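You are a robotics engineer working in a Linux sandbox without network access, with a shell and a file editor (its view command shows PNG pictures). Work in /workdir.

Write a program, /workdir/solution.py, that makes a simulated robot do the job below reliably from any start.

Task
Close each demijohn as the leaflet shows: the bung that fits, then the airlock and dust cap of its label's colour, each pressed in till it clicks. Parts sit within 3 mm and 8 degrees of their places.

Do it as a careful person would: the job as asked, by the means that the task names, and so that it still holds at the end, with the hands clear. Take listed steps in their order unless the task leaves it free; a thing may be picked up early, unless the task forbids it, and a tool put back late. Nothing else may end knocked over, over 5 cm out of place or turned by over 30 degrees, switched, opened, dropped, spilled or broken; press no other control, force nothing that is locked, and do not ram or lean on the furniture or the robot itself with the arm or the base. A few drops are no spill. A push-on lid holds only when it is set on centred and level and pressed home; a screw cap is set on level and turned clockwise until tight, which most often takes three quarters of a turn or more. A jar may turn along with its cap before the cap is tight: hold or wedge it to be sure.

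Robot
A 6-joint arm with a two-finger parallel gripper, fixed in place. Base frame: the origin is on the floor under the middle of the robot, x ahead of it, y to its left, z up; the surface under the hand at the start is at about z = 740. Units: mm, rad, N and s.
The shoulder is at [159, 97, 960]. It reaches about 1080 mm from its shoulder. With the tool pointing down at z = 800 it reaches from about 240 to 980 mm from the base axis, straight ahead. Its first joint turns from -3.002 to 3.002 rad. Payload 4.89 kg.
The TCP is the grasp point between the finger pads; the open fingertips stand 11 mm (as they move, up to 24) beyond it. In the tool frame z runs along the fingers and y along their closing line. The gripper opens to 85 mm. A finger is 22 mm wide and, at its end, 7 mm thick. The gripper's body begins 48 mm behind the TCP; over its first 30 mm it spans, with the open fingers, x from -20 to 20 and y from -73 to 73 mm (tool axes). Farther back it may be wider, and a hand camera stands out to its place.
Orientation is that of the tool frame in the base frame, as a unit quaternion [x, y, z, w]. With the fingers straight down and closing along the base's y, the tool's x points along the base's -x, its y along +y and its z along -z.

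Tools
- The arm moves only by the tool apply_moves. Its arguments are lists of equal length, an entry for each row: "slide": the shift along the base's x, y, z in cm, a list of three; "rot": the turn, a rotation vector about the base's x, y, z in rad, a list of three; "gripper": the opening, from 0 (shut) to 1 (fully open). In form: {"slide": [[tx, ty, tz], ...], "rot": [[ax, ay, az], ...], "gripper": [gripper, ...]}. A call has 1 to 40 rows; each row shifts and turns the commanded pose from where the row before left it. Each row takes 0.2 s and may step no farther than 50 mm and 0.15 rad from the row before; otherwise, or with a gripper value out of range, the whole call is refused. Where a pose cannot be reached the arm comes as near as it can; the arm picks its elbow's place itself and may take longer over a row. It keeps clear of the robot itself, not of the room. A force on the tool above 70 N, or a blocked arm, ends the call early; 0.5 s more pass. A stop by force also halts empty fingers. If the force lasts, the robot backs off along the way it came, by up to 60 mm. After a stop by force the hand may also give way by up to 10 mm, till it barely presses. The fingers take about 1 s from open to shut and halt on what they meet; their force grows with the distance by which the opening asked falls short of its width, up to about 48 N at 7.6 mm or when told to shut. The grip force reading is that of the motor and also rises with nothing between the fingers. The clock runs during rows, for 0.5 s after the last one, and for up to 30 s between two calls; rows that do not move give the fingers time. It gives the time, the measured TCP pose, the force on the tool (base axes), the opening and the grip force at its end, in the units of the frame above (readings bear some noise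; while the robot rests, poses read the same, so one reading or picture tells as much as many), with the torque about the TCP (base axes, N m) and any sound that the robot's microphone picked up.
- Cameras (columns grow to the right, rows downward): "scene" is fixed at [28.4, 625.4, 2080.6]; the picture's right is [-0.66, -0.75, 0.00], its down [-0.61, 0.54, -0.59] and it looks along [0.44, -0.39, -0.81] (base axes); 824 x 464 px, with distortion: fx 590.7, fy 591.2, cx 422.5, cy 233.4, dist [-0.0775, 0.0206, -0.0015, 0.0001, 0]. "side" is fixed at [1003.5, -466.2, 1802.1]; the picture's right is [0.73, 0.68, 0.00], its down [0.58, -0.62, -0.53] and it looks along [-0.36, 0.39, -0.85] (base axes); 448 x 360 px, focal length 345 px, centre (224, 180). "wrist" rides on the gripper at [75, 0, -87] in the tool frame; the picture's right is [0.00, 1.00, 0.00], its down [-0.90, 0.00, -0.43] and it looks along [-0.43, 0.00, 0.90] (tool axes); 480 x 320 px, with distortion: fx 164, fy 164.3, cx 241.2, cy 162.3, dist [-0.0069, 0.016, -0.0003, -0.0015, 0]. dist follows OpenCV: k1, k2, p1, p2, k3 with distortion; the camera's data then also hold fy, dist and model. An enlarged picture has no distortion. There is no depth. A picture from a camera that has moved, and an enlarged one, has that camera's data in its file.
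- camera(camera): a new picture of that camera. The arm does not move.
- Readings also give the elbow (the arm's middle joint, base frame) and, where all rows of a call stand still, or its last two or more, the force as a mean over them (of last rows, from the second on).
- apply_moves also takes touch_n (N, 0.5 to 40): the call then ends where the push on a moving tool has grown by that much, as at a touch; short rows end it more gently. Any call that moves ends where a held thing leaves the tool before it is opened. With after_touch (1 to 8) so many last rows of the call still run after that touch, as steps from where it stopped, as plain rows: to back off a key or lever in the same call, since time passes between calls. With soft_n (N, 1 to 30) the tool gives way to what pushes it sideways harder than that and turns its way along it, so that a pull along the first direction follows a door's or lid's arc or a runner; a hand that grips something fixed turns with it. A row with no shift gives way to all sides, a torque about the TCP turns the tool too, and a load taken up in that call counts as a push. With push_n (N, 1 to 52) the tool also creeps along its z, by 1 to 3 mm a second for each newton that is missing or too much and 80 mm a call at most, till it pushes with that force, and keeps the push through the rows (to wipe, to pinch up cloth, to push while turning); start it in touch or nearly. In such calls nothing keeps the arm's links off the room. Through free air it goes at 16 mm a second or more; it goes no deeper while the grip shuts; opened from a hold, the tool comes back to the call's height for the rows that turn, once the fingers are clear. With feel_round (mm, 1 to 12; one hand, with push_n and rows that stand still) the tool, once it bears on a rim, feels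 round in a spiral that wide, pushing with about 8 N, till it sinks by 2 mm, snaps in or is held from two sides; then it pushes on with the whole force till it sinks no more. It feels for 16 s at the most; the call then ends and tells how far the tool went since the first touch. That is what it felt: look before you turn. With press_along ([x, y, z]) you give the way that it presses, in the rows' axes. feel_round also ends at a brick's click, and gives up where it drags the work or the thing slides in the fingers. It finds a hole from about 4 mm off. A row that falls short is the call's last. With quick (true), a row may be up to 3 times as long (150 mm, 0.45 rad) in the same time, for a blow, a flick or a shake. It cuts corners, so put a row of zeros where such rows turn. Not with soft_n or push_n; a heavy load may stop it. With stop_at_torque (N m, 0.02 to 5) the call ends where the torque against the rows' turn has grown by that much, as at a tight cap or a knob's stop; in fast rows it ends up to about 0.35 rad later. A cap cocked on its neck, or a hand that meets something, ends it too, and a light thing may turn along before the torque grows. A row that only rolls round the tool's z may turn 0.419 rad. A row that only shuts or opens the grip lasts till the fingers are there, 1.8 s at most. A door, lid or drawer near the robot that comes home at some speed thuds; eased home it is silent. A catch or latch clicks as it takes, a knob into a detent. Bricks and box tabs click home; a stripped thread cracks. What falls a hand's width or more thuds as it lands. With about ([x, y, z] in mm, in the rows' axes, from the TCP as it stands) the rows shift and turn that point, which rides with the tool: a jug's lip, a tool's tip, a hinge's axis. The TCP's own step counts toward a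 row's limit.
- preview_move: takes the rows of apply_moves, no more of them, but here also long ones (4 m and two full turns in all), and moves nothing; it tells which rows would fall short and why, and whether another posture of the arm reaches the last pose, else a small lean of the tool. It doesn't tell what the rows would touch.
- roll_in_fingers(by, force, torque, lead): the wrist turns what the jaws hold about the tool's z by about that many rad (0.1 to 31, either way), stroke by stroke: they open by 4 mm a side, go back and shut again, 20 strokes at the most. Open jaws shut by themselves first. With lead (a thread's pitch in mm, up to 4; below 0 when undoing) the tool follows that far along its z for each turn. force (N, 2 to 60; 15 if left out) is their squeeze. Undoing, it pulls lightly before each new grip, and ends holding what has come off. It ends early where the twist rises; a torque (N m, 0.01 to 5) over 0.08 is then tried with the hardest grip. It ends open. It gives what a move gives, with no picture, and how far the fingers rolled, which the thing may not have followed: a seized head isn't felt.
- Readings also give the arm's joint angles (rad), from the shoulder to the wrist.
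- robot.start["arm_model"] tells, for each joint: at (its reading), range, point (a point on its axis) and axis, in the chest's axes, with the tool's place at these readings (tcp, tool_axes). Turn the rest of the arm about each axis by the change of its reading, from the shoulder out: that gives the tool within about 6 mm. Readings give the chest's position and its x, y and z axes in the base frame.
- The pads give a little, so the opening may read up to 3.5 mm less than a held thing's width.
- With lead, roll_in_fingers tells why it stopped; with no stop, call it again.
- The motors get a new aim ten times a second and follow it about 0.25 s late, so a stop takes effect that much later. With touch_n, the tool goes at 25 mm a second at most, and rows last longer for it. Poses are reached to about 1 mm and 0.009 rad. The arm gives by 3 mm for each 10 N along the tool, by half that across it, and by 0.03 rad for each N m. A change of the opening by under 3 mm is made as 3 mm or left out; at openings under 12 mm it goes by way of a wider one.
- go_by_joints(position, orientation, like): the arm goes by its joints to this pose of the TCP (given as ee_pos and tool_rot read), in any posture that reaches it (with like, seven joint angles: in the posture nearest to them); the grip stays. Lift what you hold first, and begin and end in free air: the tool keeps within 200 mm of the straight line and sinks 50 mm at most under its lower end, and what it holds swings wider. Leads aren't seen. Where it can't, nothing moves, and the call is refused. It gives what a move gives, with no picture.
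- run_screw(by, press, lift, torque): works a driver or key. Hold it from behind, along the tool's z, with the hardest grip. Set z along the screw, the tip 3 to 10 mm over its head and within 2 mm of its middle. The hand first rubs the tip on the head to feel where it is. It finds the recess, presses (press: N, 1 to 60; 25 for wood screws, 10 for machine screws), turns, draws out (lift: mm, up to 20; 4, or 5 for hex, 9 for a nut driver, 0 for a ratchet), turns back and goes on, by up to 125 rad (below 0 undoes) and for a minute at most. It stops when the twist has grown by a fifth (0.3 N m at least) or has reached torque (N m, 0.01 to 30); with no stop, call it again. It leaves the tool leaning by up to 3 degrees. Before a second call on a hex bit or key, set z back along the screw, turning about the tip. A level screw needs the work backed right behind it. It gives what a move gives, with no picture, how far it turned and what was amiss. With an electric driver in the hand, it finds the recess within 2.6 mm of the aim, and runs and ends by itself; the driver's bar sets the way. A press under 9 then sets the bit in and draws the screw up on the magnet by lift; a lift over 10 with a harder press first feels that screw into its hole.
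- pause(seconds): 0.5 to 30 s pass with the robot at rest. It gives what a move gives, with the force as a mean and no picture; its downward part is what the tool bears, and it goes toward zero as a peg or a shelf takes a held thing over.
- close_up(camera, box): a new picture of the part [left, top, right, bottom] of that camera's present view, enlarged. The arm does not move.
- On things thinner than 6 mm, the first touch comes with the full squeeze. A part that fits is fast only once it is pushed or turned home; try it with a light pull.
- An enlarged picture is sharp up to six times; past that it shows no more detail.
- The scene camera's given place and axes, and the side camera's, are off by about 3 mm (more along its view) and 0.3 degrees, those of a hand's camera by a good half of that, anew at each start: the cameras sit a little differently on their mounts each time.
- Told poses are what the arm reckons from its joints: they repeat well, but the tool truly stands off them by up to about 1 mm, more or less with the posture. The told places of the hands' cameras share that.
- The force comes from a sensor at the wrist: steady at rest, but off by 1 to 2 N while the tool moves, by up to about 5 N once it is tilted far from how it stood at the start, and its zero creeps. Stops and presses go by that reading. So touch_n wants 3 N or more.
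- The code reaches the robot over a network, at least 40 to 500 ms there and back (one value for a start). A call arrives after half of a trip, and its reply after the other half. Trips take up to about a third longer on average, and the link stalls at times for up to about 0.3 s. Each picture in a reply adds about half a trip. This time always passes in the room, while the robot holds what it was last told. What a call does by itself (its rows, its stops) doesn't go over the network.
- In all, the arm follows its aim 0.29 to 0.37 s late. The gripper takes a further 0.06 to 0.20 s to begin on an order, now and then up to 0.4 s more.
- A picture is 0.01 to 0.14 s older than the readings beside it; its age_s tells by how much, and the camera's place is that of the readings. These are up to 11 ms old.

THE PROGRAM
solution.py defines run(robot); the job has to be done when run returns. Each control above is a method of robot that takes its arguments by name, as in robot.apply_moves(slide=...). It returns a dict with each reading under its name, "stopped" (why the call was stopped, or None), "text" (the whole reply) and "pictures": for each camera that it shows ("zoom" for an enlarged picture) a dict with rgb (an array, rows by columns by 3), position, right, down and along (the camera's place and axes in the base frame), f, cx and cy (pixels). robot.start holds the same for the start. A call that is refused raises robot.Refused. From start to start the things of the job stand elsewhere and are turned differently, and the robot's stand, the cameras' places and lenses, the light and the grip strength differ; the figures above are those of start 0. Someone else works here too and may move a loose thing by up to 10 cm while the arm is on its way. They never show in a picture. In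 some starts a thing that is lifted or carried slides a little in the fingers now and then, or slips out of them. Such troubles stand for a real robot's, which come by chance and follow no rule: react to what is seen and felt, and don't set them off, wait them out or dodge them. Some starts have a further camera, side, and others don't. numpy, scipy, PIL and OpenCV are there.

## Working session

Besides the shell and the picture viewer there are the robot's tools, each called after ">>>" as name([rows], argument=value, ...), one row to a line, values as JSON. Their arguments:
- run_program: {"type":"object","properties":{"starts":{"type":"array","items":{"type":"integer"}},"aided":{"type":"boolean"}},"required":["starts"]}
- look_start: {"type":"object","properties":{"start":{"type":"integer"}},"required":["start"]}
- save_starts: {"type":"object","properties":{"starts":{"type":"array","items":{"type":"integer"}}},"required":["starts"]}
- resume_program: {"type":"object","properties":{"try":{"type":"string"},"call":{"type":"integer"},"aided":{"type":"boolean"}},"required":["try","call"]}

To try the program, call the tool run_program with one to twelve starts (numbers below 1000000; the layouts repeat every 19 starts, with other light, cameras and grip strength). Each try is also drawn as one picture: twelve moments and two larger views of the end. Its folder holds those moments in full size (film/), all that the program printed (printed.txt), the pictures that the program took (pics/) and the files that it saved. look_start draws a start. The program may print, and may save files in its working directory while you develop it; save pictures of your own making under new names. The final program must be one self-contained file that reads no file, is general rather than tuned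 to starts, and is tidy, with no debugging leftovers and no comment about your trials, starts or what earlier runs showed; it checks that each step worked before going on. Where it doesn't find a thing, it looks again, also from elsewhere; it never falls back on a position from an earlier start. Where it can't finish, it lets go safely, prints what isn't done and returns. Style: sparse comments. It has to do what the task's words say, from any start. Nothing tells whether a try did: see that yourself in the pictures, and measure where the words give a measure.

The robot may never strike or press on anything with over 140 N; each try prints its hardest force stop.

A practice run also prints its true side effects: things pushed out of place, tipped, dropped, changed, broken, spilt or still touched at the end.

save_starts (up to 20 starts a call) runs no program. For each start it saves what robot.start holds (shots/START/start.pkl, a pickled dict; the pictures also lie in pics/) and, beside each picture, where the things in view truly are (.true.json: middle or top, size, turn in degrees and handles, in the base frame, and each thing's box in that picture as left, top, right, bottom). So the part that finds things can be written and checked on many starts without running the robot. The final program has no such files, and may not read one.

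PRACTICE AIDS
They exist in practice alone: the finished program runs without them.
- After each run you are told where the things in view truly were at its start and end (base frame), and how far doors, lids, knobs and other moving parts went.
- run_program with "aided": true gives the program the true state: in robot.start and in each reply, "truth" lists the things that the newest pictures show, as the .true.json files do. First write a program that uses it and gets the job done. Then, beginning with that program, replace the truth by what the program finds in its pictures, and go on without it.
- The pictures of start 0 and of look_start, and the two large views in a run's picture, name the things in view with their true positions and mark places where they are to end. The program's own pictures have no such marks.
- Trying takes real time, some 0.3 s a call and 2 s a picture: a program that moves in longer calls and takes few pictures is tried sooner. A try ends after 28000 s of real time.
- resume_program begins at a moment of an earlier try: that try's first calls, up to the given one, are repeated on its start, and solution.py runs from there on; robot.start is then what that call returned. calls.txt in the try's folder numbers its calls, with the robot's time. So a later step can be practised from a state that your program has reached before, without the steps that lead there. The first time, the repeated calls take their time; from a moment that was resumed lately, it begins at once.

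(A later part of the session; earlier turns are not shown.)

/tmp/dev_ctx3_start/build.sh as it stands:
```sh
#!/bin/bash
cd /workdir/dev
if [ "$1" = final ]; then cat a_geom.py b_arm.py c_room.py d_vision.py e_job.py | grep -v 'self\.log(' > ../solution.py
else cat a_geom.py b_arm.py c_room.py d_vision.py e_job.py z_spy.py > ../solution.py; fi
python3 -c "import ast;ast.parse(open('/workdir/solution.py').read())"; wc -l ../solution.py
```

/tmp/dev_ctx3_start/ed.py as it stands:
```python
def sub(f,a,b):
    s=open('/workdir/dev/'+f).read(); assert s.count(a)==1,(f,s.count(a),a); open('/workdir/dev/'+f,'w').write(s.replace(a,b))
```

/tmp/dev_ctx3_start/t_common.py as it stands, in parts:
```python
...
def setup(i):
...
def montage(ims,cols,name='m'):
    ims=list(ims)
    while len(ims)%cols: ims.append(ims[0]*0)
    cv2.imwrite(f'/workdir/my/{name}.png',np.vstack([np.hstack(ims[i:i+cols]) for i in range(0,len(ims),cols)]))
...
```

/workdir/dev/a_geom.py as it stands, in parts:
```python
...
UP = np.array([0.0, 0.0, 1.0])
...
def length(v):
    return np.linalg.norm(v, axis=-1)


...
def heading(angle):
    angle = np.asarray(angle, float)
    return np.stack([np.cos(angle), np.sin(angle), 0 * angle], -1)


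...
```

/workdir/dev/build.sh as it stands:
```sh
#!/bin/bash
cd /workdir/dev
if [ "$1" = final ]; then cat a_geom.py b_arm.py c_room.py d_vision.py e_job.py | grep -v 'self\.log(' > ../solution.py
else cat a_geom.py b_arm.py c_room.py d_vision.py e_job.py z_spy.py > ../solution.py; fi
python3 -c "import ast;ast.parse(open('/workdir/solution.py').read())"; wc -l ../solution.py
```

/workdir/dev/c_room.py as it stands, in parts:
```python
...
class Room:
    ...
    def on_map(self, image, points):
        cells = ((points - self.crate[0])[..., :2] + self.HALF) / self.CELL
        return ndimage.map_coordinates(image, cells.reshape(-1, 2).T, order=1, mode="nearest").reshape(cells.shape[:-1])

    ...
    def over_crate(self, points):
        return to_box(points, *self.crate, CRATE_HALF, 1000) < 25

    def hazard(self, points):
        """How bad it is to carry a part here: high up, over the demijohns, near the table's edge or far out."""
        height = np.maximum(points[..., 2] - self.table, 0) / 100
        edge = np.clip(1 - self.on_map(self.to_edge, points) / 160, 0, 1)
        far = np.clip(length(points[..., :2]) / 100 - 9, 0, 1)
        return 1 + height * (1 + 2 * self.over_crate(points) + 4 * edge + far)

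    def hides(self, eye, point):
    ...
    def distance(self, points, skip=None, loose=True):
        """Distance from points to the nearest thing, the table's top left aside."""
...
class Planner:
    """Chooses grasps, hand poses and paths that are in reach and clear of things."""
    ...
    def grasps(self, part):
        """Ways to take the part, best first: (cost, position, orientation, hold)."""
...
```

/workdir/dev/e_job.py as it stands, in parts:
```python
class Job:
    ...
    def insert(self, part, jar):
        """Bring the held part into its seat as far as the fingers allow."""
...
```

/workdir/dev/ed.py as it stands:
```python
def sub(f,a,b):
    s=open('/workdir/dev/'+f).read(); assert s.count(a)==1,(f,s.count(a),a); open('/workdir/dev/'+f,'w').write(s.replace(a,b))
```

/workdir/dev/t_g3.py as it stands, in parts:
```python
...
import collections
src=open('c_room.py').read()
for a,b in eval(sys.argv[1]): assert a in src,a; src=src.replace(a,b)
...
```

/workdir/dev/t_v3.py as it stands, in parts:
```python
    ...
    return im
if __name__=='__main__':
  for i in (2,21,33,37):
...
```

```bash
cd /workdir; cat dev/t_route.py dev/t_common.py dev/t_plan3.py; grep -E "survey|calibrated" runs/022_start119/log.txt
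```

```text
from t_common import *
exec(open('e_job.py').read())
tot=[];t0=time.time()
for i in range(int(sys.argv[1]),19,2):
    s,K,room,parts,o,u,v=setup(i); P=Planner(K,room)
    room.chart([View(p) for p in s['pictures'].values()]); room.to_unknown=None
    J=Job.__new__(Job); J.plan=P; J.room=room
    jar_of=dict(zip([p for p in parts if p.kind=='bung'],room.jars)); jar_of.update({p:j for p in parts for j in room.jars if p.colour==j.colour})
    for kind in STACK_HEIGHTS:
        for p in sorted([p for p in parts if p.kind==kind],key=lambda p:-np.linalg.norm(jar_of[p].rim-K.base)):
            jar=jar_of[p]; g=P.grasps(p); d=J.direct_grasp(p,jar,g) if g else (np.inf,); c0=p.centre; p.centre=None
            if np.isfinite(d[0]):
                _,gp,gR,hold=d; start=K.inverse(gp-40*gR[:,2],gR)[0]
                _,pp,pR=P.puts(hold,J.seat(p,jar),UP,jar,start); goal=K.inverse(pp+(p.sinks+26)*UP+J.look_offset(pR),pR)[0]
                t1=time.time(); r=P.route(start,goal,hold.width,hold.balls(p),p); dt=time.time()-t1
                X=K.forward(np.vstack([np.linspace(a,b,20) for a,b in zip(r,r[1:])]))[0]; ds=np.linalg.norm(np.diff(X,axis=0),axis=1)
                hi=ds[X[1:,2]>900].sum(); oc=ds[room.over_crate(X[1:])].sum()
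                tot.append((P.effort(r,True),ds.sum(),hi,oc,dt))
                if len(sys.argv)>2: print(i,p.name,'uv %.0f %.0f'%((c0-o)@u,(c0-o)@v),'jar u %.0f'%((jar.rim-o)@u),len(r),np.round(tot[-1]))
            jar.fitted.append(p)
print(len(tot),'effort, length, high, over crate, secs',np.mean(tot,0),'%.0fs'%(time.time()-t0))
import pickle,json,time,sys,os
HERE=os.path.dirname(os.path.abspath(__file__))
for f in ('a_geom','b_arm','c_room','d_vision'):
    if os.path.exists(f'{HERE}/{f}.py'): exec(open(f'{HERE}/{f}.py').read())
np.set_printoptions(precision=2,suppress=True,linewidth=150)
F=pickle.load(open(HERE+'/frames.pkl','rb'))
LEAF=[(317,256,.9),(360,206,8.5),(287,207,12.4),(336,180,1.9),(350,221,-7.4),(368,225,-2.8),(277,182,2.9),(319,224,7.3),(266,156,-16.2),(286,227,-2.5),(253,218,-.3),(417,146,1.8),(317,234,10.1),(262,211,18.3),(388,164,-4.4),(310,247,-2),(371,229,2.3),(397,113,.9),(226,184,1)]
def truth(i):
    d={}
    for c in ['scene','wrist','side']:
        for t in json.load(open(f'{HERE}/../shots/{i}/pics/000_{c}.true.json'))['things']: d[t['name']]=t
    return d
def setup(i):
    s=pickle.load(open(f'{HERE}/../shots/{i}/start.pkl','rb')); K=Kinematics(s)
    parts=make_parts(); room=Room(parts); T=truth(i)
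    x,y,a=F[i%19]; u=heading(np.radians(a+90)); v=heading(np.radians(a)); o=np.array([x,y,740.])
    room.crate=(o,u); room.block=(o-310*u-30*v,v); lu,lv,la=LEAF[i%19]; room.leaflet=(o+lu*u+lv*v,heading(np.radians(a+90+la)))
    room.jars=[Demijohn(o+k*125*u+196*UP,colour=c) for k,c in ((1,'red'),(0,'yellow'),(-1,'blue'))]
    for p in parts:
        t=T[p.name]; p.centre=np.array(t['centre']); ya=np.radians(t['yaw'])
        p.axis=UP if t['tilt']<45 else np.array([np.sin(ya),-np.cos(ya),0])
    return s,K,room,parts,o,u,v
def load(run):
    M=pickle.load(open(f'/workdir/runs/{run}/meta.pkl','rb'))
    for m in M:
        m['pic']['rgb']=cv2.imdecode(m['pic']['rgb'],1); m['R']=Rotation.from_quat(m['quat']).as_matrix(); m['p']=np.array(m['p'])
    return M
def truth_pose(t):
    y,k=np.radians(t['yaw']),np.radians(t['tilt'])
    return np.array(t['centre']),np.array([np.sin(y)*np.sin(k),-np.cos(y)*np.sin(k),np.cos(k)])
def montage(ims,cols,name='m'):
    ims=list(ims)
    while len(ims)%cols: ims.append(ims[0]*0)
    cv2.imwrite(f'/workdir/my/{name}.png',np.vstack([np.hstack(ims[i:i+cols]) for i in range(0,len(ims),cols)]))
def draw(V,shape,f,text='',scale=1,hidden=None):
    im=cv2.resize((V.rgb[...,::-1]*255).astype(np.uint8),None,fx=scale,fy=scale,interpolation=cv2.INTER_CUBIC if scale>1 else cv2.INTER_AREA)
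    if f is not None:
        P,_=shape.edges(f.axis,V.position-f.centre); P=P+f.centre
        if hidden: P=P[~hidden(P)]
        for p in V.project(P): cv2.circle(im,tuple(np.round(((p+.5)*scale-.5)*16).astype(int).tolist()),12,(255,0,255),-1,cv2.LINE_AA,4)
        text+=f' e{f.edge:.2f} f{f.fill:.2f} s{f.spill:.2f}'
    cv2.putText(im,text,(4,14),0,0.45,(0,0,0),3); cv2.putText(im,text,(4,14),0,0.45,(255,255,255),1)
    return im
import types
def view(m):
    V=View(m['pic']); V.position=V.position-m['R']@m['err']; return V
def hider(m):
    e=Eyes.__new__(Eyes); e.arm=types.SimpleNamespace(p=m['p'],R=m['R'],gap=m['gap']); e.mount=m['R'].T@(np.array(m['pic']['position'])-m['p']); e.error=m['err']; return e.behind_hand
from t_common import *
for i in range(19):
    s,K,room,parts,o,u,v=setup(i); P=Planner(K,room); out=[]; t0=time.time()
    for p in parts:
        res=[]
        for st in (0,{'bung':14,'airlock':64,'cap':69}[p.kind]):
            room.least_stack=st
            g=P.grasps(p)
            if g:
                q,cl,mg=P.rate(g[0][1][None],g[0][2][None],-np.array([0,25,55])[None,:,None]*g[0][2][None,None,:,2],g[0][3].gap,p)
            res.append((round(g[0][0],1),round(cl[0]),round(mg[0],2),round(np.degrees(np.arccos(-g[0][2][2,2])))) if g else None)
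        if res[1] is None or res[1][0]>1.6: out.append(f"{p.name} uv=({(p.centre-o)@u:.0f},{(p.centre-o)@v:.0f}) r={np.linalg.norm((p.centre-K.base)[:2]):.0f} {[tuple(map(float,r)) if r else None for r in res]}")
    print(i,f'{time.time()-t0:.1f}s',*out,sep='\n    ')
[8 p3 t25.1] calibrated [-0.6 -1.4 -0. ] table 740.5 crate [ 385.7 -668.   740.5] pitch [124.8 124.9]
[35 p24 t105.0] survey ['blue', 'yellow', 'red'] block (array([ 144. , -866. ,  740.5]), array([ 0.7, -0.7,  0. ])) leaflet (array([ 805.6, -560.9,  740.5]), array([0.7, 0.7, 0. ])) missing []
[42 p25 t128.3] calibrated [-0.6 -1.4 -0.3] table 740.3 crate [ 385.7 -668.   740.3] pitch [124.8 124.9]
```

```bash
cd /workdir/dev; nproc; cat > t_map.py <<'EOF'
from t_common import *
from multiprocessing import Pool
def one(i):
    s,K,room,parts,o,u,v=setup(i); P=Planner(K,room)
    cap=[p for p in parts if p.kind=='cap'][0]
    for p in parts: p.centre=None
    room.least_stack=float(sys.argv[1]); rng=np.random.default_rng(i)
    A=np.arange(-480,481,40); B=np.arange(-240,321,40); im=np.zeros((len(B),len(A),3),np.uint8)
    for a,x in enumerate(A):
        for b,y in enumerate(B):
            c=o+x*u+y*room.back
            if room.distance(c+10*UP)<19: im[b,a]=90; continue
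            cap.centre=c+7*UP; cap.axis=-UP; g=bool(P.grasps(cap))
            cap.centre=c+19*UP; cap.axis=heading(rng.uniform(0,6.3)); e=bool(P.grasps(cap))
            im[b,a]=(0,200,0) if g and e else (0,200,255) if g else (255,100,0) if e else (0,0,220)
    im=cv2.resize(im[::-1],None,fx=12,fy=12,interpolation=cv2.INTER_NEAREST)
    cv2.putText(im,'%d d=%.0f'%(i,np.linalg.norm((o-K.base)[:2])),(4,170),0,0.5,(0,0,0),1)
    return cv2.copyMakeBorder(im,2,2,2,2,0)
if __name__=='__main__':
    with Pool(4) as p: montage(p.map(one,range(19)),4)
EOF
time OMP_NUM_THREADS=1 OPENBLAS_NUM_THREADS=1 timeout 560 python3 t_map.py 65
```

```text
2
real	8m44.593s
user	13m28.343s
sys	2m23.690s
```

View /workdir/my/m.png

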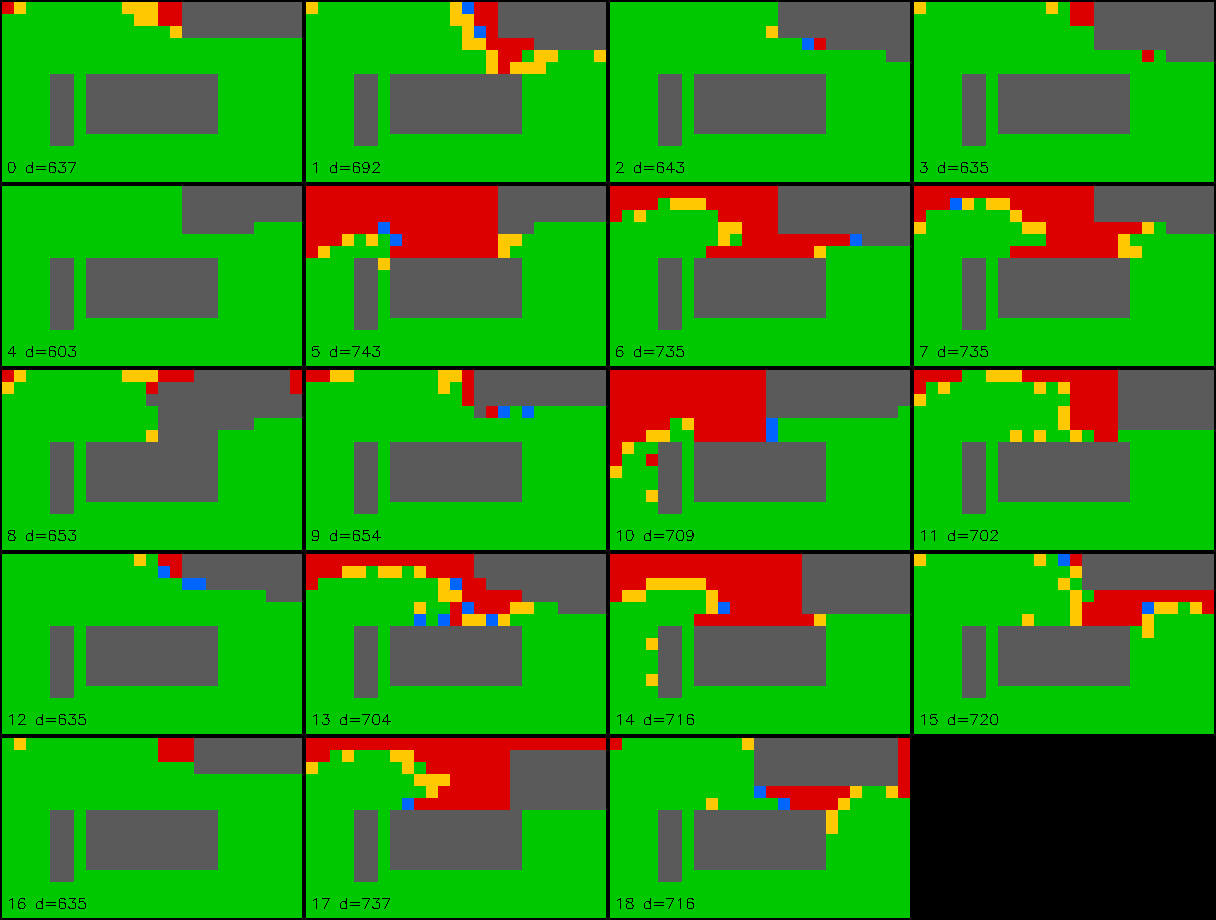

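```bash
cd /workdir/dev; sed -i 's/J.look_offset/P.look_offset/; s/P.puts(hold,J.seat(p,jar),UP,jar,start)/P.puts(hold,J.seat(p,jar),UP,jar,start,True)/' t_route.py
python3 - <<'EOF'
import sys; sys.path.insert(0,'/workdir/dev')
from ed import sub
sub('t_route.py',"oc=ds[room.over_crate(X[1:])].sum()","oc=ds[room.over_crate(X[1:])].sum(); bh=ds[((X[1:]-o)@room.back>95)&(np.abs((X[1:]-o)@u)<300)&(X[1:,2]>880)].sum()")
sub('t_route.py',"ds.sum(),hi,oc,dt)","ds.sum(),hi,oc,bh,dt)")
sub('t_route.py',"over crate, secs","over crate, behind high, secs")
EOF
export OMP_NUM_THREADS=1 OPENBLAS_NUM_THREADS=1; (python3 t_route.py 0 v > /tmp/r0.txt & python3 t_route.py 1 v > /tmp/r1.txt; wait); tail -qn1 /tmp/r0.txt /tmp/r1.txt; cat /tmp/r0.txt /tmp/r1.txt | awk '{n=NF; if ($(n-1)+0>20) print}' | head -60
```

```text
86 effort, length, high, over crate, behind high, secs [2587.76  589.84  370.69  118.17   95.67    0.42] 59s
76 effort, length, high, over crate, behind high, secs [2868.04  650.69  427.64  130.58   83.57    0.49] 57s
0 cork bung uv 136 111 jar u 0 4 [2000.  421.  288.  128.  193.    0.]
0 red airlock uv -61 236 jar u 125 4 [3391.  555.  443.  214.  261.    1.]
0 blue dust cap uv 350 70 jar u -125 4 [2470.  783.  250.   60.  282.    0.]
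0 red dust cap uv 265 39 jar u 125 6 [2701.  677.  554.   68.  369.    0.]
2 rubber bung uv 401 -70 jar u 125 4 [1699.  502.  271.   60.  173.    0.]
2 cork bung uv -12 124 jar u 0 4 [1749.  339.  253.  120.  155.    0.]
2 red dust cap uv 447 16 jar u 125 4 [2301.  659.  287.   59.  294.    0.]
2 yellow dust cap uv 121 115 jar u 0 4 [2147.  413.  307.  110.  223.    0.]
4 silicone bung uv 20 132 jar u -125 4 [1993.  428.  290.  132.  193.    0.]
4 cork bung uv 362 129 jar u 0 4 [1838.  539.  300.   59.  304.    0.]
4 yellow airlock uv -160 150 jar u 0 5 [3532.  647.  560.  209.  368.    0.]
4 blue dust cap uv 472 -4 jar u -125 5 [3593.  988.  897.   61.  577.    0.]
6 cork bung uv 344 4 jar u 0 5 [2614.  625.  538.  116.  260.    0.]
8 silicone bung uv 452 33 jar u -125 3 [3384.  709.  490.  246.  280.    1.]
8 rubber bung uv 391 -74 jar u 125 4 [1703.  506.  273.   60.  174.    0.]
8 red dust cap uv 243 -25 jar u 125 6 [2377.  637.  256.   65.  366.    0.]
10 rubber bung uv 30 134 jar u 125 4 [1300.  300.  210.   65.  162.    0.]
10 yellow dust cap uv 305 85 jar u 0 6 [2640.  669.  576.   66.  447.    0.]
10 red dust cap uv 350 -65 jar u 125 5 [2385.  692.  250.   62.  394.    0.]
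12 rubber bung uv 330 39 jar u 125 4 [1451.  399.  232.   55.  219.    0.]
12 red airlock uv -143 157 jar u 125 4 [4190.  800.  712.  203.  534.    1.]
12 red dust cap uv 31 195 jar u 125 4 [1603.  379.  260.   56.  234.    0.]
12 blue dust cap uv 261 148 jar u -125 3 [2879.  573.  430.  182.  276.    0.]
14 cork bung uv 325 -20 jar u 0 5 [2275.  718.  194.   60.  476.    0.]
14 rubber bung uv 9 115 jar u 125 4 [1639.  343.  245.  105.  164.    0.]
16 rubber bung uv 450 -49 jar u 125 4 [1776.  536.  284.   59.  224.    0.]
16 cork bung uv -33 132 jar u 0 4 [1744.  338.  260.  127.  147.    0.]
16 yellow dust cap uv 112 168 jar u 0 4 [2330.  419.  327.  132.  218.    0.]
18 blue airlock uv -95 168 jar u -125 4 [7231.  688.  591.  348.  259.    1.]
1 silicone bung uv 266 -70 jar u -125 5 [3000.  759.  647.  151.  365.    0.]
1 red airlock uv -119 134 jar u 125 4 [4499.  715.  628.  286.  360.    0.]
1 yellow airlock uv -247 175 jar u 0 3 [3048.  493.  387.  228.  178.    1.]
3 rubber bung uv 319 -32 jar u 125 5 [1822.  455.  291.  102.  161.    0.]
3 cork bung uv 337 -137 jar u 0 5 [2562.  931.  227.   61.  190.    0.]
3 red airlock uv -173 183 jar u 125 4 [3485.  601.  515.  221.  311.    1.]
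3 blue dust cap uv 283 97 jar u -125 4 [3431.  633.  497.  185.  341.    0.]
3 yellow dust cap uv 450 16 jar u 0 5 [2717.  874.  286.   62.  246.    0.]
5 cork bung uv 411 -35 jar u 0 5 [2311.  676.  443.   60.  358.    0.]
5 red dust cap uv 385 145 jar u 125 4 [1978.  513.  313.   63.  300.    0.]
7 rubber bung uv 395 -261 jar u 125 4 [2318.  657.  314.   85.  176.    0.]
9 rubber bung uv -86 148 jar u 125 4 [1987.  456.  193.   56.  153.    0.]
9 red dust cap uv 235 51 jar u 125 5 [2657.  636.  544.   67.  401.    0.]
11 silicone bung uv 385 -54 jar u -125 5 [3062.  881.  775.   60.  506.    0.]
11 blue airlock uv -88 145 jar u -125 4 [2782.  437.  341.  217.  142.    1.]
13 silicone bung uv 254 46 jar u -125 5 [2779.  814.  260.  125.  150.    0.]
13 rubber bung uv 322 28 jar u 125 5 [1608.  427.  275.   55.  207.    0.]
13 cork bung uv 267 -125 jar u 0 5 [2440.  712.  530.   58.  393.    0.]
13 yellow dust cap uv 494 56 jar u 0 5 [3180.  825.  732.   60.  460.    0.]
15 cork bung uv 222 129 jar u 0 5 [1745.  420.  283.   57.  275.    1.]
15 blue airlock uv -130 140 jar u -125 5 [3583.  619.  530.  211.  337.    1.]
17 red airlock uv -105 136 jar u 125 5 [3869.  634.  545.  225.  339.    1.]
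```

```bash
cd /workdir/dev; python3 - <<'EOF'
import sys; sys.path.insert(0,'/workdir/dev')
from ed import sub
sub('c_room.py','''        """How bad it is to carry a part here: high up, over the demijohns, near the table's edge or far out."""
        height = np.maximum(points[..., 2] - self.table, 0) / 100
        edge = np.clip(1 - self.on_map(self.to_edge, points) / 160, 0, 1)
        far = np.clip(length(points[..., :2]) / 100 - 9, 0, 1)
        return 1 + height * (1 + 2 * self.over_crate(points) + 4 * edge + far)
''','''        """How bad it is to carry a part here: high up, over or behind the demijohns, near the table's edge."""
        height = np.maximum(points[..., 2] - self.table, 0) / 100
        behind = np.clip((points - self.crate[0]) @ self.back / 60, 0, 1)
        edge = np.clip(1 - self.on_map(self.to_edge, points) / 160, 0, 1)
        return 1 + height * (1 + 3 * np.maximum(self.over_crate(points), behind) + 4 * edge)
''')
EOF
export OMP_NUM_THREADS=1 OPENBLAS_NUM_THREADS=1; (python3 t_route.py 0 v > /tmp/r0.txt & python3 t_route.py 1 v > /tmp/r1.txt; wait); tail -qn1 /tmp/r0.txt /tmp/r1.txt; cat /tmp/r0.txt /tmp/r1.txt | awk '{n=NF; if ($(n-1)+0>20) print}' | head -60
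```

```text
86 effort, length, high, over crate, behind high, secs [3395.1   625.91  370.21  128.     28.17    0.43] 59s
76 effort, length, high, over crate, behind high, secs [3576.83  685.47  411.53  135.11   20.55    0.49] 58s
0 cork bung uv 136 111 jar u 0 4 [3845.  421.  288.  128.  193.    1.]
2 cork bung uv -12 124 jar u 0 4 [3257.  339.  253.  120.  155.    0.]
2 yellow dust cap uv 121 115 jar u 0 4 [4323.  413.  307.  110.  223.    0.]
4 silicone bung uv 20 132 jar u -125 4 [3888.  428.  290.  132.  193.    0.]
4 yellow airlock uv -160 150 jar u 0 5 [7073.  647.  560.  209.  368.    1.]
10 rubber bung uv 30 134 jar u 125 4 [2713.  300.  210.   65.  162.    0.]
12 red airlock uv -143 157 jar u 125 3 [7352.  653.  499.  289.  235.    1.]
12 red dust cap uv 31 195 jar u 125 3 [3563.  361.  266.  141.  140.    0.]
14 rubber bung uv 9 115 jar u 125 4 [3210.  343.  245.  105.  164.    0.]
16 cork bung uv -33 132 jar u 0 4 [3251.  338.  260.  127.  147.    0.]
16 yellow dust cap uv 112 168 jar u 0 3 [4197.  399.  308.  142.  184.    0.]
18 blue airlock uv -95 168 jar u -125 4 [11048.   688.   591.   348.   259.     1.]
1 red airlock uv -119 134 jar u 125 4 [7621.  673.  524.  287.  257.    0.]
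1 yellow airlock uv -247 175 jar u 0 7 [4867.  992.  636.   58.  115.    1.]
3 red airlock uv -173 183 jar u 125 4 [6305.  601.  515.  221.  311.    1.]
9 rubber bung uv -86 148 jar u 125 4 [3800.  456.  193.   56.  153.    0.]
11 blue airlock uv -88 145 jar u -125 4 [4605.  437.  341.  217.  142.    1.]
15 cork bung uv 222 129 jar u 0 5 [3652.  420.  283.   57.  275.    0.]
15 blue airlock uv -130 140 jar u -125 4 [6566.  552.  444.  272.  195.    1.]
17 red airlock uv -105 136 jar u 125 6 [6331. 1353.  854.   61.  113.    1.]
```

```bash
cd /workdir/dev; ./build.sh final; python3 lint.py; ./build.sh
```

```text
1578 ../solution.py
unused []
1668 ../solution.py
```

>>> run_program(starts=[200,201,202,203,204,205,206,207,208,209,210,211])

```text
start 200: the program ran to its end; ended at 707 s after 280 calls; force stops 0; side effects: none; picture: runs/023_start200/film.png
truly, at the start (base frame, mm): rubber bung middle [779.0, -370.0, 755.0], turned 171.0 degrees; cork bung middle [486.0, -409.0, 755.0], turned -77.0 degrees; silicone bung middle [645.0, -89.0, 755.0], turned -32.0 degrees; red airlock middle [636.0, -807.0, 756.0], turned -96.0 degrees; yellow airlock middle [401.0, -745.0, 756.0], turned 51.0 degrees; blue airlock middle [810.0, -622.0, 756.0], turned -114.0 degrees; red dust cap middle [580.0, -50.0, 747.0], turned 13.0 degrees; yellow dust cap middle [730.0, -95.0, 747.0], turned 41.0 degrees; blue dust cap middle [562.0, -138.0, 747.0], turned -111.0 degrees; demijohn carrier middle [645.0, -400.0, 838.0], turned -90.0 degrees
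truly, at the end (base frame, mm): rubber bung middle [645.0, -275.0, 936.0], turned 132.0 degrees; cork bung middle [645.0, -400.0, 936.0], turned -85.0 degrees; silicone bung middle [645.0, -525.0, 936.0], turned -48.0 degrees; red airlock middle [645.0, -275.0, 966.0], turned 50.0 degrees; yellow airlock middle [645.0, -400.0, 966.0], turned 60.0 degrees; blue airlock middle [645.0, -525.0, 966.0], turned 62.0 degrees; red dust cap middle [645.0, -275.0, 999.0], turned 3.0 degrees; yellow dust cap middle [645.0, -400.0, 999.0], turned 25.0 degrees; blue dust cap middle [645.0, -525.0, 999.0], turned -120.0 degrees; demijohn carrier middle [645.0, -400.0, 838.0], turned -90.0 degrees
rubber bung: the fingers did not get hold of it
all three demijohns are closed
calls 280 pics 54 cpu 82

start 201: the program ran to its end; ended at 694 s after 303 calls; force stops 0; side effects: none; picture: runs/023_start201/film.png
truly, at the start (base frame, mm): rubber bung middle [584.0, -278.0, 755.0], turned -26.0 degrees; cork bung middle [406.0, -482.0, 755.0], turned -145.0 degrees; silicone bung middle [795.0, -182.0, 755.0], turned 178.0 degrees; red airlock middle [298.0, -542.0, 756.0], turned 34.0 degrees; yellow airlock middle [382.0, -355.0, 756.0], turned 166.0 degrees; blue airlock middle [601.0, -656.0, 756.0], turned -36.0 degrees; red dust cap middle [509.0, -377.0, 747.0], turned 165.0 degrees; yellow dust cap middle [740.0, -254.0, 747.0], turned 169.0 degrees; blue dust cap middle [787.0, -365.0, 747.0], turned -133.0 degrees; airlock block middle [322.0, -689.0, 752.0], turned -135.0 degrees
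truly, at the end (base frame, mm): rubber bung middle [651.0, -403.0, 936.0], turned -49.0 degrees; cork bung middle [562.0, -491.0, 936.0], turned -156.0 degrees; silicone bung middle [474.0, -580.0, 936.0], turned 111.0 degrees; red airlock middle [651.0, -403.0, 966.0], turned 41.0 degrees; yellow airlock middle [562.0, -491.0, 966.0], turned 1.0 degrees; blue airlock middle [474.0, -580.0, 966.0], turned 19.0 degrees; red dust cap middle [651.0, -403.0, 999.0], turned 145.0 degrees; yellow dust cap middle [562.0, -491.0, 999.0], turned -130.0 degrees; blue dust cap middle [474.0, -580.0, 999.0], turned -62.0 degrees; demijohn carrier middle [562.0, -491.0, 838.0], turned -135.0 degrees
yellow airlock: the fingers did not get hold of it
yellow dust cap: the move was stopped (stopped in row 11: the held thing left the tool; the commanded pose is now the measured one)
all three demijohns are closed
calls 303 pics 59 cpu 89

start 202: the program ran to its end; ended at 642 s after 273 calls; force stops 0; side effects: none; picture: runs/023_start202/film.png
truly, at the start (base frame, mm): rubber bung middle [734.0, 330.0, 755.0], turned 7.0 degrees; cork bung middle [568.0, -64.0, 755.0], turned -144.0 degrees; silicone bung middle [513.0, 337.0, 755.0], turned -39.0 degrees; red airlock middle [852.0, -143.0, 756.0], turned -73.0 degrees; yellow airlock middle [478.0, -43.0, 756.0], turned 168.0 degrees; blue airlock middle [480.0, -284.0, 756.0], turned 144.0 degrees; red dust cap middle [890.0, 31.0, 747.0], turned 97.0 degrees; yellow dust cap middle [470.0, 141.0, 747.0], turned -78.0 degrees; blue dust cap middle [843.0, 261.0, 747.0], turned 50.0 degrees; demijohn carrier middle [695.0, 0.0, 838.0], turned -90.0 degrees; airlock block middle [665.0,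 -310.0, 752.0], turned -90.0 degrees
truly, at the end (base frame, mm): rubber bung middle [695.0, 125.0, 936.0], turned -12.0 degrees; cork bung middle [695.0, 0.0, 936.0], turned -154.0 degrees; silicone bung middle [695.0, -125.0, 936.0], turned -79.0 degrees; red airlock middle [695.0, 125.0, 966.0], turned 90.0 degrees; yellow airlock middle [695.0, 0.0, 966.0], turned 81.0 degrees; blue airlock middle [695.0, -125.0, 966.0], turned 71.0 degrees; red dust cap middle [695.0, 125.0, 999.0], turned 77.0 degrees; yellow dust cap middle [695.0, 0.0, 999.0], turned -88.0 degrees; blue dust cap middle [695.0, -125.0, 999.0], turned 59.0 degrees; demijohn carrier middle [695.0, 0.0, 838.0], turned -90.0 degrees
all three demijohns are closed
calls 273 pics 53 cpu 79

start 203: the program ran to its end; ended at 956 s after 349 calls; force stops 0; side effects: none; picture: runs/023_start203/film.png
truly, at the start (base frame, mm): rubber bung middle [774.0, -319.0, 755.0], turned -127.0 degrees; cork bung middle [627.0, -250.0, 755.0], turned 5.0 degrees; silicone bung middle [739.0, -380.0, 755.0], turned -4.0 degrees; red airlock middle [172.0, -772.0, 756.0], turned -99.0 degrees; yellow airlock middle [257.0, -849.0, 756.0], turned -63.0 degrees; blue airlock middle [387.0, -445.0, 756.0], turned -15.0 degrees; red dust cap middle [732.0, -110.0, 747.0], turned 168.0 degrees; yellow dust cap middle [916.0, -217.0, 747.0], turned 50.0 degrees; blue dust cap middle [567.0, -323.0, 747.0], turned -38.0 degrees; demijohn carrier middle [527.0, -527.0, 838.0], turned -135.0 degrees
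truly, at the end (base frame, mm): rubber bung middle [615.0, -438.0, 936.0], turned -147.0 degrees; cork bung middle [527.0, -527.0, 936.0], turned 13.0 degrees; silicone bung middle [439.0, -615.0, 936.0], turned 77.0 degrees; red airlock middle [615.0, -438.0, 966.0], turned 40.0 degrees; yellow airlock middle [527.0, -527.0, 966.0], turned 21.0 degrees; blue airlock middle [439.0, -615.0, 966.0], turned 18.0 degrees; red dust cap middle [615.0, -438.0, 999.0], turned 136.0 degrees; yellow dust cap middle [527.0, -527.0, 999.0], turned 10.0 degrees; blue dust cap middle [439.0, -615.0, 999.0], turned -68.0 degrees; demijohn carrier middle [527.0, -527.0, 838.0], turned -135.0 degrees
silicone bung: the move was stopped (stopped in row 3: the held thing left the tool; the commanded pose is now the measured one)
all three demijohns are closed
calls 349 pics 70 cpu 113

start 204: the program ran to its end; ended at 554 s after 240 calls; force stops 0; side effects: none; picture: runs/023_start204/film.png
truly, at the start (base frame, mm): rubber bung middle [544.0, -672.0, 755.0], turned -20.0 degrees; cork bung middle [672.0, -353.0, 755.0], turned -142.0 degrees; silicone bung middle [596.0, -225.0, 755.0], turned 50.0 degrees; red airlock middle [469.0, -903.0, 756.0], turned 162.0 degrees; yellow airlock middle [275.0, -557.0, 756.0], turned -45.0 degrees; blue airlock middle [150.0, -849.0, 756.0], turned -134.0 degrees; red dust cap middle [646.0, -559.0, 747.0], turned -126.0 degrees; yellow dust cap middle [345.0, -485.0, 747.0], turned -47.0 degrees; blue dust cap middle [433.0, -422.0, 747.0], turned -3.0 degrees; demijohn carrier middle [456.0, -597.0, 838.0], turned -135.0 degrees
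truly, at the end (base frame, mm): rubber bung middle [545.0, -509.0, 936.0], turned 30.0 degrees; cork bung middle [456.0, -597.0, 936.0], turned -177.0 degrees; silicone bung middle [368.0, -686.0, 936.0], turned 20.0 degrees; red airlock middle [504.0, -991.0, 756.0], turned -178.0 degrees; yellow airlock middle [456.0, -597.0, 966.0], turned 21.0 degrees; blue airlock middle [368.0, -686.0, 966.0], turned 10.0 degrees; red dust cap middle [596.0, -97.0, 747.0], turned 103.0 degrees; yellow dust cap middle [456.0, -597.0, 999.0], turned -47.0 degrees; blue dust cap middle [368.0, -686.0, 999.0], turned -14.0 degrees; demijohn carrier middle [456.0, -597.0, 838.0], turned -135.0 degrees
red airlock: it can't be grasped where it lies
red airlock: it can't be grasped where it lies
red airlock: it can't be grasped where it lies
red airlock: it can't be grasped where it lies
red airlock: it can't be grasped where it lies
not done: red airlock, red dust cap
calls 240 pics 54 cpu 90

start 205: the program ran to its end; ended at 626 s after 278 calls; force stops 0; side effects: none; picture: runs/023_start205/film.png
truly, at the start (base frame, mm): rubber bung middle [939.0, -159.0, 755.0], turned 32.0 degrees; cork bung middle [916.0, -318.0, 755.0], turned -85.0 degrees; silicone bung middle [559.0, -282.0, 755.0], turned -77.0 degrees; red airlock middle [469.0, -371.0, 756.0], turned -32.0 degrees; yellow airlock middle [676.0, -686.0, 756.0], turned -55.0 degrees; blue airlock middle [675.0, -576.0, 756.0], turned 170.0 degrees; red dust cap middle [723.0, -45.0, 747.0], turned -75.0 degrees; yellow dust cap middle [956.0, -270.0, 747.0], turned -140.0 degrees; blue dust cap middle [946.0, -81.0, 747.0], turned -45.0 degrees; demijohn carrier middle [668.0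, -385.0, 838.0], turned -135.0 degrees
truly, at the end (base frame, mm): rubber bung middle [757.0, -297.0, 936.0], turned 54.0 degrees; cork bung middle [668.0, -385.0, 936.0], turned -83.0 degrees; silicone bung middle [580.0, -474.0, 936.0], turned -60.0 degrees; red airlock middle [757.0, -297.0, 966.0], turned 60.0 degrees; yellow airlock middle [668.0, -385.0, 966.0], turned 45.0 degrees; blue airlock middle [580.0, -474.0, 966.0], turned 26.0 degrees; red dust cap middle [757.0, -297.0, 999.0], turned -85.0 degrees; yellow dust cap middle [668.0, -385.0, 999.0], turned 140.0 degrees; blue dust cap middle [580.0, -474.0, 999.0], turned -84.0 degrees; demijohn carrier middle [668.0, -385.0, 838.0], turned -135.0 degrees
all three demijohns are closed
calls 278 pics 55 cpu 89

start 206: the program ran to its end; ended at 715 s after 304 calls; force stops 0; side effects: none; picture: runs/023_start206/film.png
truly, at the start (base frame, mm): rubber bung middle [646.0, 450.0, 755.0], turned -18.0 degrees; cork bung middle [827.0, -33.0, 755.0], turned 13.0 degrees; silicone bung middle [563.0, -1.0, 755.0], turned 138.0 degrees; red airlock middle [517.0, -167.0, 756.0], turned 19.0 degrees; yellow airlock middle [509.0, -271.0, 756.0], turned -115.0 degrees; blue airlock middle [629.0, -382.0, 756.0], turned 56.0 degrees; red dust cap middle [580.0, 124.0, 747.0], turned 145.0 degrees; yellow dust cap middle [863.0, 112.0, 747.0], turned 13.0 degrees; blue dust cap middle [485.0, 277.0, 747.0], turned -102.0 degrees; demijohn carrier middle [695.0, 0.0, 838.0], turned -90.0 degrees
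truly, at the end (base frame, mm): rubber bung middle [695.0, 125.0, 936.0], turned -43.0 degrees; cork bung middle [695.0, 0.0, 936.0], turned 6.0 degrees; silicone bung middle [695.0, -125.0, 936.0], turned 138.0 degrees; red airlock middle [695.0, 125.0, 966.0], turned 89.0 degrees; yellow airlock middle [695.0, 0.0, 966.0], turned 83.0 degrees; blue airlock middle [695.0, -125.0, 966.0], turned 70.0 degrees; red dust cap middle [695.0, 125.0, 999.0], turned 145.0 degrees; yellow dust cap middle [695.0, 0.0, 999.0], turned 52.0 degrees; blue dust cap middle [695.0, -125.0, 999.0], turned -152.0 degrees; demijohn carrier middle [695.0, 0.0, 838.0], turned -90.0 degrees
cork bung: the move was stopped (stopped in row 6: the held thing left the tool; the commanded pose is now the measured one)
all three demijohns are closed
calls 304 pics 62 cpu 95

start 207: the program ran to its end; ended at 753 s after 307 calls; force stops 0; side effects: none; picture: runs/023_start207/film.png
truly, at the start (base frame, mm): rubber bung middle [618.0, 3.0, 755.0], turned 42.0 degrees; cork bung middle [783.0, 306.0, 755.0], turned -82.0 degrees; silicone bung middle [624.0, 78.0, 755.0], turned 97.0 degrees; red airlock middle [931.0, -55.0, 756.0], turned -140.0 degrees; yellow airlock middle [675.0, -171.0, 756.0], turned 43.0 degrees; blue airlock middle [653.0, -83.0, 756.0], turned 0.0 degrees; red dust cap middle [647.0, 226.0, 747.0], turned -21.0 degrees; yellow dust cap middle [813.0, 400.0, 747.0], turned 98.0 degrees; blue dust cap middle [912.0, 75.0, 747.0], turned 162.0 degrees; airlock block middle [765.0, -260.0, 752.0], turned -90.0 degrees
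truly, at the end (base frame, mm): rubber bung middle [795.0, 175.0, 936.0], turned 113.0 degrees; cork bung middle [795.0, 50.0, 936.0], turned -85.0 degrees; silicone bung middle [795.0, -75.0, 936.0], turned 89.0 degrees; red airlock middle [795.0, 175.0, 966.0], turned 62.0 degrees; yellow airlock middle [795.0, 50.0, 966.0], turned 94.0 degrees; blue airlock middle [795.0, -75.0, 966.0], turned 66.0 degrees; red dust cap middle [795.0, 175.0, 999.0], turned 8.0 degrees; yellow dust cap middle [795.0, 50.0, 999.0], turned 48.0 degrees; blue dust cap middle [795.0, -75.0, 999.0], turned -126.0 degrees; demijohn carrier middle [795.0, 50.0, 838.0], turned -90.0 degrees
all three demijohns are closed
calls 307 pics 63 cpu 106

start 208: the program ran to its end; ended at 614 s after 270 calls; force stops 0; side effects: none; picture: runs/023_start208/film.png
truly, at the start (base frame, mm): rubber bung middle [94.0, 681.0, 755.0], turned -120.0 degrees; cork bung middle [197.0, 806.0, 755.0], turned 121.0 degrees; silicone bung middle [315.0, 491.0, 755.0], turned -169.0 degrees; red airlock middle [416.0, 388.0, 756.0], turned 112.0 degrees; yellow airlock middle [731.0, 549.0, 756.0], turned -13.0 degrees; blue airlock middle [642.0, 648.0, 756.0], turned -14.0 degrees; red dust cap middle [237.0, 502.0, 747.0], turned -66.0 degrees; yellow dust cap middle [181.0, 636.0, 747.0], turned -105.0 degrees; blue dust cap middle [296.0, 845.0, 747.0], turned 110.0 degrees
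truly, at the end (base frame, mm): rubber bung middle [368.0, 686.0, 936.0], turned -141.0 degrees; cork bung middle [456.0, 598.0, 936.0], turned 86.0 degrees; silicone bung middle [544.0, 509.0, 936.0], turned -151.0 degrees; red airlock middle [368.0, 686.0, 966.0], turned 150.0 degrees; yellow airlock middle [456.0, 598.0, 966.0], turned 142.0 degrees; blue airlock middle [544.0, 509.0, 966.0], turned 110.0 degrees; red dust cap middle [368.0, 686.0, 999.0], turned -66.0 degrees; yellow dust cap middle [456.0, 598.0, 999.0], turned -125.0 degrees; blue dust cap middle [544.0, 509.0, 999.0], turned 70.0 degrees; demijohn carrier middle [456.0, 598.0, 838.0], turned -45.0 degrees
all three demijohns are closed
calls 270 pics 54 cpu 86

start 209: the program ran to its end; ended at 769 s after 281 calls; force stops 0; side effects: none; picture: runs/023_start209/film.png
truly, at the start (base frame, mm): rubber bung middle [576.0, 13.0, 755.0], turned 133.0 degrees; cork bung middle [806.0, 86.0, 755.0], turned 73.0 degrees; silicone bung middle [570.0, 106.0, 755.0], turned -140.0 degrees; red airlock middle [931.0, -111.0, 756.0], turned -22.0 degrees; yellow airlock middle [474.0, -381.0, 756.0], turned -116.0 degrees; blue airlock middle [508.0, -219.0, 756.0], turned -57.0 degrees; red dust cap middle [734.0, 215.0, 747.0], turned -22.0 degrees; yellow dust cap middle [505.0, 224.0, 747.0], turned -173.0 degrees; blue dust cap middle [765.0, 300.0, 747.0], turned -113.0 degrees
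truly, at the end (base frame, mm): rubber bung middle [695.0, 75.0, 936.0], turned 135.0 degrees; cork bung middle [695.0, -50.0, 936.0], turned 82.0 degrees; silicone bung middle [695.0, -175.0, 936.0], turned -174.0 degrees; red airlock middle [695.0, 75.0, 966.0], turned 87.0 degrees; yellow airlock middle [695.0, -50.0, 966.0], turned 80.0 degrees; blue airlock middle [695.0, -175.0, 966.0], turned -159.0 degrees; red dust cap middle [695.0, 75.0, 999.0], turned -2.0 degrees; yellow dust cap middle [695.0, -50.0, 999.0], turned 151.0 degrees; blue dust cap middle [695.0, -175.0, 999.0], turned 167.0 degrees; demijohn carrier middle [695.0, -50.0, 838.0], turned -90.0 degrees
blue airlock: the move was stopped (stopped in row 16: the held thing left the tool; the commanded pose is now the measured one)
all three demijohns are closed
calls 281 pics 61 cpu 111

start 210: the program ran to its end; ended at 644 s after 259 calls; force stops 0; side effects: none; picture: runs/023_start210/film.png
truly, at the start (base frame, mm): rubber bung middle [516.0, 341.0, 755.0], turned 110.0 degrees; cork bung middle [529.0, 196.0, 755.0], turned -169.0 degrees; silicone bung middle [675.0, 366.0, 755.0], turned 9.0 degrees; red airlock middle [879.0, -19.0, 756.0], turned -70.0 degrees; yellow airlock middle [920.0, -147.0, 756.0], turned 166.0 degrees; blue airlock middle [535.0, -42.0, 756.0], turned 167.0 degrees; red dust cap middle [612.0, 352.0, 747.0], turned 180.0 degrees; yellow dust cap middle [742.0, 466.0, 747.0], turned -163.0 degrees; blue dust cap middle [584.0, 87.0, 747.0], turned 111.0 degrees; demijohn carrier middle [745.0, 100.0, 838.0], turned -90.0 degrees
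truly, at the end (base frame, mm): rubber bung middle [745.0, 225.0, 936.0], turned 104.0 degrees; cork bung middle [745.0, 100.0, 936.0], turned -180.0 degrees; silicone bung middle [745.0, -25.0, 936.0], turned -40.0 degrees; red airlock middle [745.0, 225.0, 966.0], turned 88.0 degrees; yellow airlock middle [745.0, 100.0, 966.0], turned 90.0 degrees; blue airlock middle [745.0, -25.0, 966.0], turned 80.0 degrees; red dust cap middle [745.0, 225.0, 999.0], turned -170.0 degrees; yellow dust cap middle [745.0, 100.0, 999.0], turned 117.0 degrees; blue dust cap middle [745.0, -25.0, 999.0], turned 101.0 degrees; demijohn carrier middle [745.0, 100.0, 838.0], turned -90.0 degrees
all three demijohns are closed
calls 259 pics 50 cpu 80

start 211: the program ran to its end; ended at 564 s after 257 calls; force stops 0; side effects: none; picture: runs/023_start211/film.png
truly, at the start (base frame, mm): rubber bung middle [625.0, 501.0, 755.0], turned 24.0 degrees; cork bung middle [819.0, 88.0, 755.0], turned -78.0 degrees; silicone bung middle [529.0, 280.0, 755.0], turned -51.0 degrees; red airlock middle [559.0, -35.0, 756.0], turned 6.0 degrees; yellow airlock middle [497.0, -224.0, 756.0], turned 12.0 degrees; blue airlock middle [525.0, 71.0, 756.0], turned -43.0 degrees; red dust cap middle [711.0, 547.0, 747.0], turned 96.0 degrees; yellow dust cap middle [810.0, 221.0, 747.0], turned 102.0 degrees; blue dust cap middle [521.0, 187.0, 747.0], turned 80.0 degrees; demijohn carrier middle [695.0, 100.0, 838.0], turned -90.0 degrees
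truly, at the end (base frame, mm): rubber bung middle [695.0, 225.0, 936.0], turned 5.0 degrees; cork bung middle [695.0, 100.0, 936.0], turned -51.0 degrees; silicone bung middle [695.0, -25.0, 936.0], turned -79.0 degrees; red airlock middle [695.0, 225.0, 966.0], turned 94.0 degrees; yellow airlock middle [695.0, 100.0, 966.0], turned 91.0 degrees; blue airlock middle [695.0, -25.0, 966.0], turned 82.0 degrees; red dust cap middle [695.0, 225.0, 999.0], turned 76.0 degrees; yellow dust cap middle [695.0, 100.0, 999.0], turned 82.0 degrees; blue dust cap middle [695.0, -25.0, 999.0], turned 51.0 degrees; demijohn carrier middle [695.0, 100.0, 838.0], turned -90.0 degrees
all three demijohns are closed
calls 257 pics 49 cpu 74
```

```bash
cd /workdir; grep -l leant runs/02[23]*/texts.txt; grep -E "red airlock|fetching|SEARCH|calibrated|survey" runs/023_start204/log.txt | cut -c1-200 | head -40; echo; grep -B6 -A6 "did not get hold" runs/023_start200/log.txt runs/023_start201/log.txt | cut -c1-230
```

```text
[8 p3 t22.8] calibrated [0.5 0.3 0. ] table 741.1 crate [ 456.4 -597.6  741.1] pitch [124.8 124.8]
[19 p12 t53.0] reject red airlock e0.13 f0.82 s0.01 x0.14 [ 652.5 -555.8  776.3] [ 0.  0. -1.] 
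[23 p15 t66.8] accept red airlock e0.54 f0.89 s0.00 x0.14 [ 468.1 -903.3  756.8] [0.3 1.  0. ] 
[35 p24 t96.0] survey ['blue', 'yellow', 'red'] block (array([ 214.5, -795.9,  741.1]), array([-0.7,  0.7,  0. ])) leaflet (array([ 847.9, -436.3,  741.1]), array([0.8, 0.7, 0. ])) missing []
[42 p25 t119.3] calibrated [ 0.5  0.3 -0.8] table 740.3 crate [ 456.4 -597.6  740.3] pitch [124.8 124.8]
[42 p25 t119.3] fetching red airlock
[45 p26 t129.9] reject red airlock e0.03 f0.00 s0.00 x0.04 [ 469.1 -900.2  756. ] [0.2 1.  0. ] 
[45 p26 t129.9] reject red airlock e0.09 f0.00 s0.00 x0.08 [ 442.5 -930.8  756.3] [-0.5  0.9  0. ] 
[45 p26 t129.9] SEARCH red airlock [ 468.1 -903.3  756. ]
[49 p28 t139.1] accept red airlock e0.48 f0.91 s0.00 x0.16 [ 503.9 -992.2  756. ] [-0.  1.  0.] 
[49 p28 t139.1] SEARCH red airlock [ 503.9 -992.2  756. ]
[52 p30 t143.6] accept red airlock e0.44 f0.91 s0.00 x0.17 [ 504.1 -992.7  756.2] [-0.  1.  0.] 
>> red airlock: it can't be grasped where it lies
[52 p30 t143.6] fetching red dust cap
[145 p41 t349.9] fetching red airlock
>> red airlock: it can't be grasped where it lies
>> red airlock: it can't be grasped where it lies
>> red airlock: it can't be grasped where it lies
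[184 p47 t441.6] fetching red airlock
>> red airlock: it can't be grasped where it lies
>> not done: red airlock, red dust cap

runs/023_start200/log.txt-[94 p29 t258.6] depth cork bung 10.4 [0.6 0.1 1.3]
runs/023_start200/log.txt-[100 p29 t271.6] touch top [-0.3 -0.1  1.2] [0.5 0.4 1.4]
runs/023_start200/log.txt-[103 p29 t276.2] HEARD snap STOP None gap 12.7 at [644.7, -400.4, 975.4] F [-1.8, 2.6, 20.0]
runs/023_start200/log.txt-[103 p29 t276.2] pressed [ 644.7 -400.4  975.4] [-1.5  2.6 18.9] True
runs/023_start200/log.txt-[103 p29 t276.2] top at [-0.5 -0.1 -0.2]
runs/023_start200/log.txt-[108 p30 t287.1] accept rubber bung e0.61 f0.92 s0.02 x0.06 [ 778.8 -369.8  755.2] [0. 0. 1.] 
runs/023_start200/log.txt:>> rubber bung: the fingers did not get hold of it
runs/023_start200/log.txt-[115 p31 t305.4] reject rubber bung e0.03 f0.00 s0.00 x0.02 [ 779.8 -366.   755.3] [0. 0. 1.] 
runs/023_start200/log.txt-[115 p31 t305.4] reject rubber bung e0.03 f0.26 s0.00 x0.03 [ 813.1 -403.4  759.2] [-0.5 -0.8  0.3] 
runs/023_start200/log.txt-[115 p31 t305.4] accept rubber bung e0.41 f1.00 s0.00 x0.09 [ 830.6 -411.4  755.4] [ 0.  0. -1.] 
runs/023_start200/log.txt-[117 p32 t319.0] accept rubber bung e0.60 f0.97 s0.00 x0.07 [ 835.  -411.1  755.9] [0. 0. 1.] 
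runs/023_start200/log.txt-[119 p33 t322.3] accept rubber bung e0.59 f0.97 s0.01 x0.11 [ 835.  -411.3  755.9] [0. 0. 1.] 
runs/023_start200/log.txt-[123 p33 t332.5] picked rubber bung straight True hold [-0.1  0.  16.9] [ 0.  0. -1.] gap 36.5 15.0
--
runs/023_start201/log.txt-[156 p38 t361.9] mouth off [-1.5  0.2  0.7]
runs/023_start201/log.txt-[156 p38 t361.9] mouth e0.54 f1.00 s0.73 x0.13 
runs/023_start201/log.txt-[159 p38 t370.0] depth blue airlock 19.0 [-0.1  1.7 10.9]
runs/023_start201/log.txt-[161 p38 t372.6] HEARD snap STOP None gap 32.0 at [468.9, -566.7, 986.0] F [-1.4, 2.9, 23.8]
runs/023_start201/log.txt-[161 p38 t372.6] pressed [ 468.9 -566.7  986. ] [-1.7  3.1 23.1] True
runs/023_start201/log.txt-[166 p39 t386.9] accept yellow airlock e0.51 f0.90 s0.00 x0.20 [ 383.2 -355.5  755.6] [0.2 1.  0. ] 
runs/023_start201/log.txt:>> yellow airlock: the fingers did not get hold of it
runs/023_start201/log.txt-[173 p40 t401.4] reject yellow airlock e0.00 f0.00 s0.07 x0.01 [ 386.2 -351.7  756.1] [0.2 1.  0. ] 
runs/023_start201/log.txt-[173 p40 t401.4] reject yellow airlock e0.01 f0.65 s0.02 x0.03 [ 341.5 -384.5  775.4] [ 0.  0. -1.] 
runs/023_start201/log.txt-[173 p40 t401.4] accept yellow airlock e0.62 f0.87 s0.00 x0.23 [ 326.4 -396.2  755.4] [0.4 0.9 0. ] 
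runs/023_start201/log.txt-[175 p41 t408.9] accept yellow airlock e0.47 f0.85 s0.01 x0.16 [ 326.9 -396.8  755.4] [0.4 0.9 0. ] 
runs/023_start201/log.txt-[179 p41 t417.2] picked yellow airlock straight True hold [14.3 -0.  10.7] [-1.   0.   0.1] gap 31.7 62.5
runs/023_start201/log.txt-[182 p42 t429.7] hold yellow airlock ['e0.46 f0.61 s0.00 x0.11', 'e0.47 f0.61 s0.00 x0.11'] moved [-0.5 -0.2  0.5] turned 0.0 gap 31.7 62.9 
```

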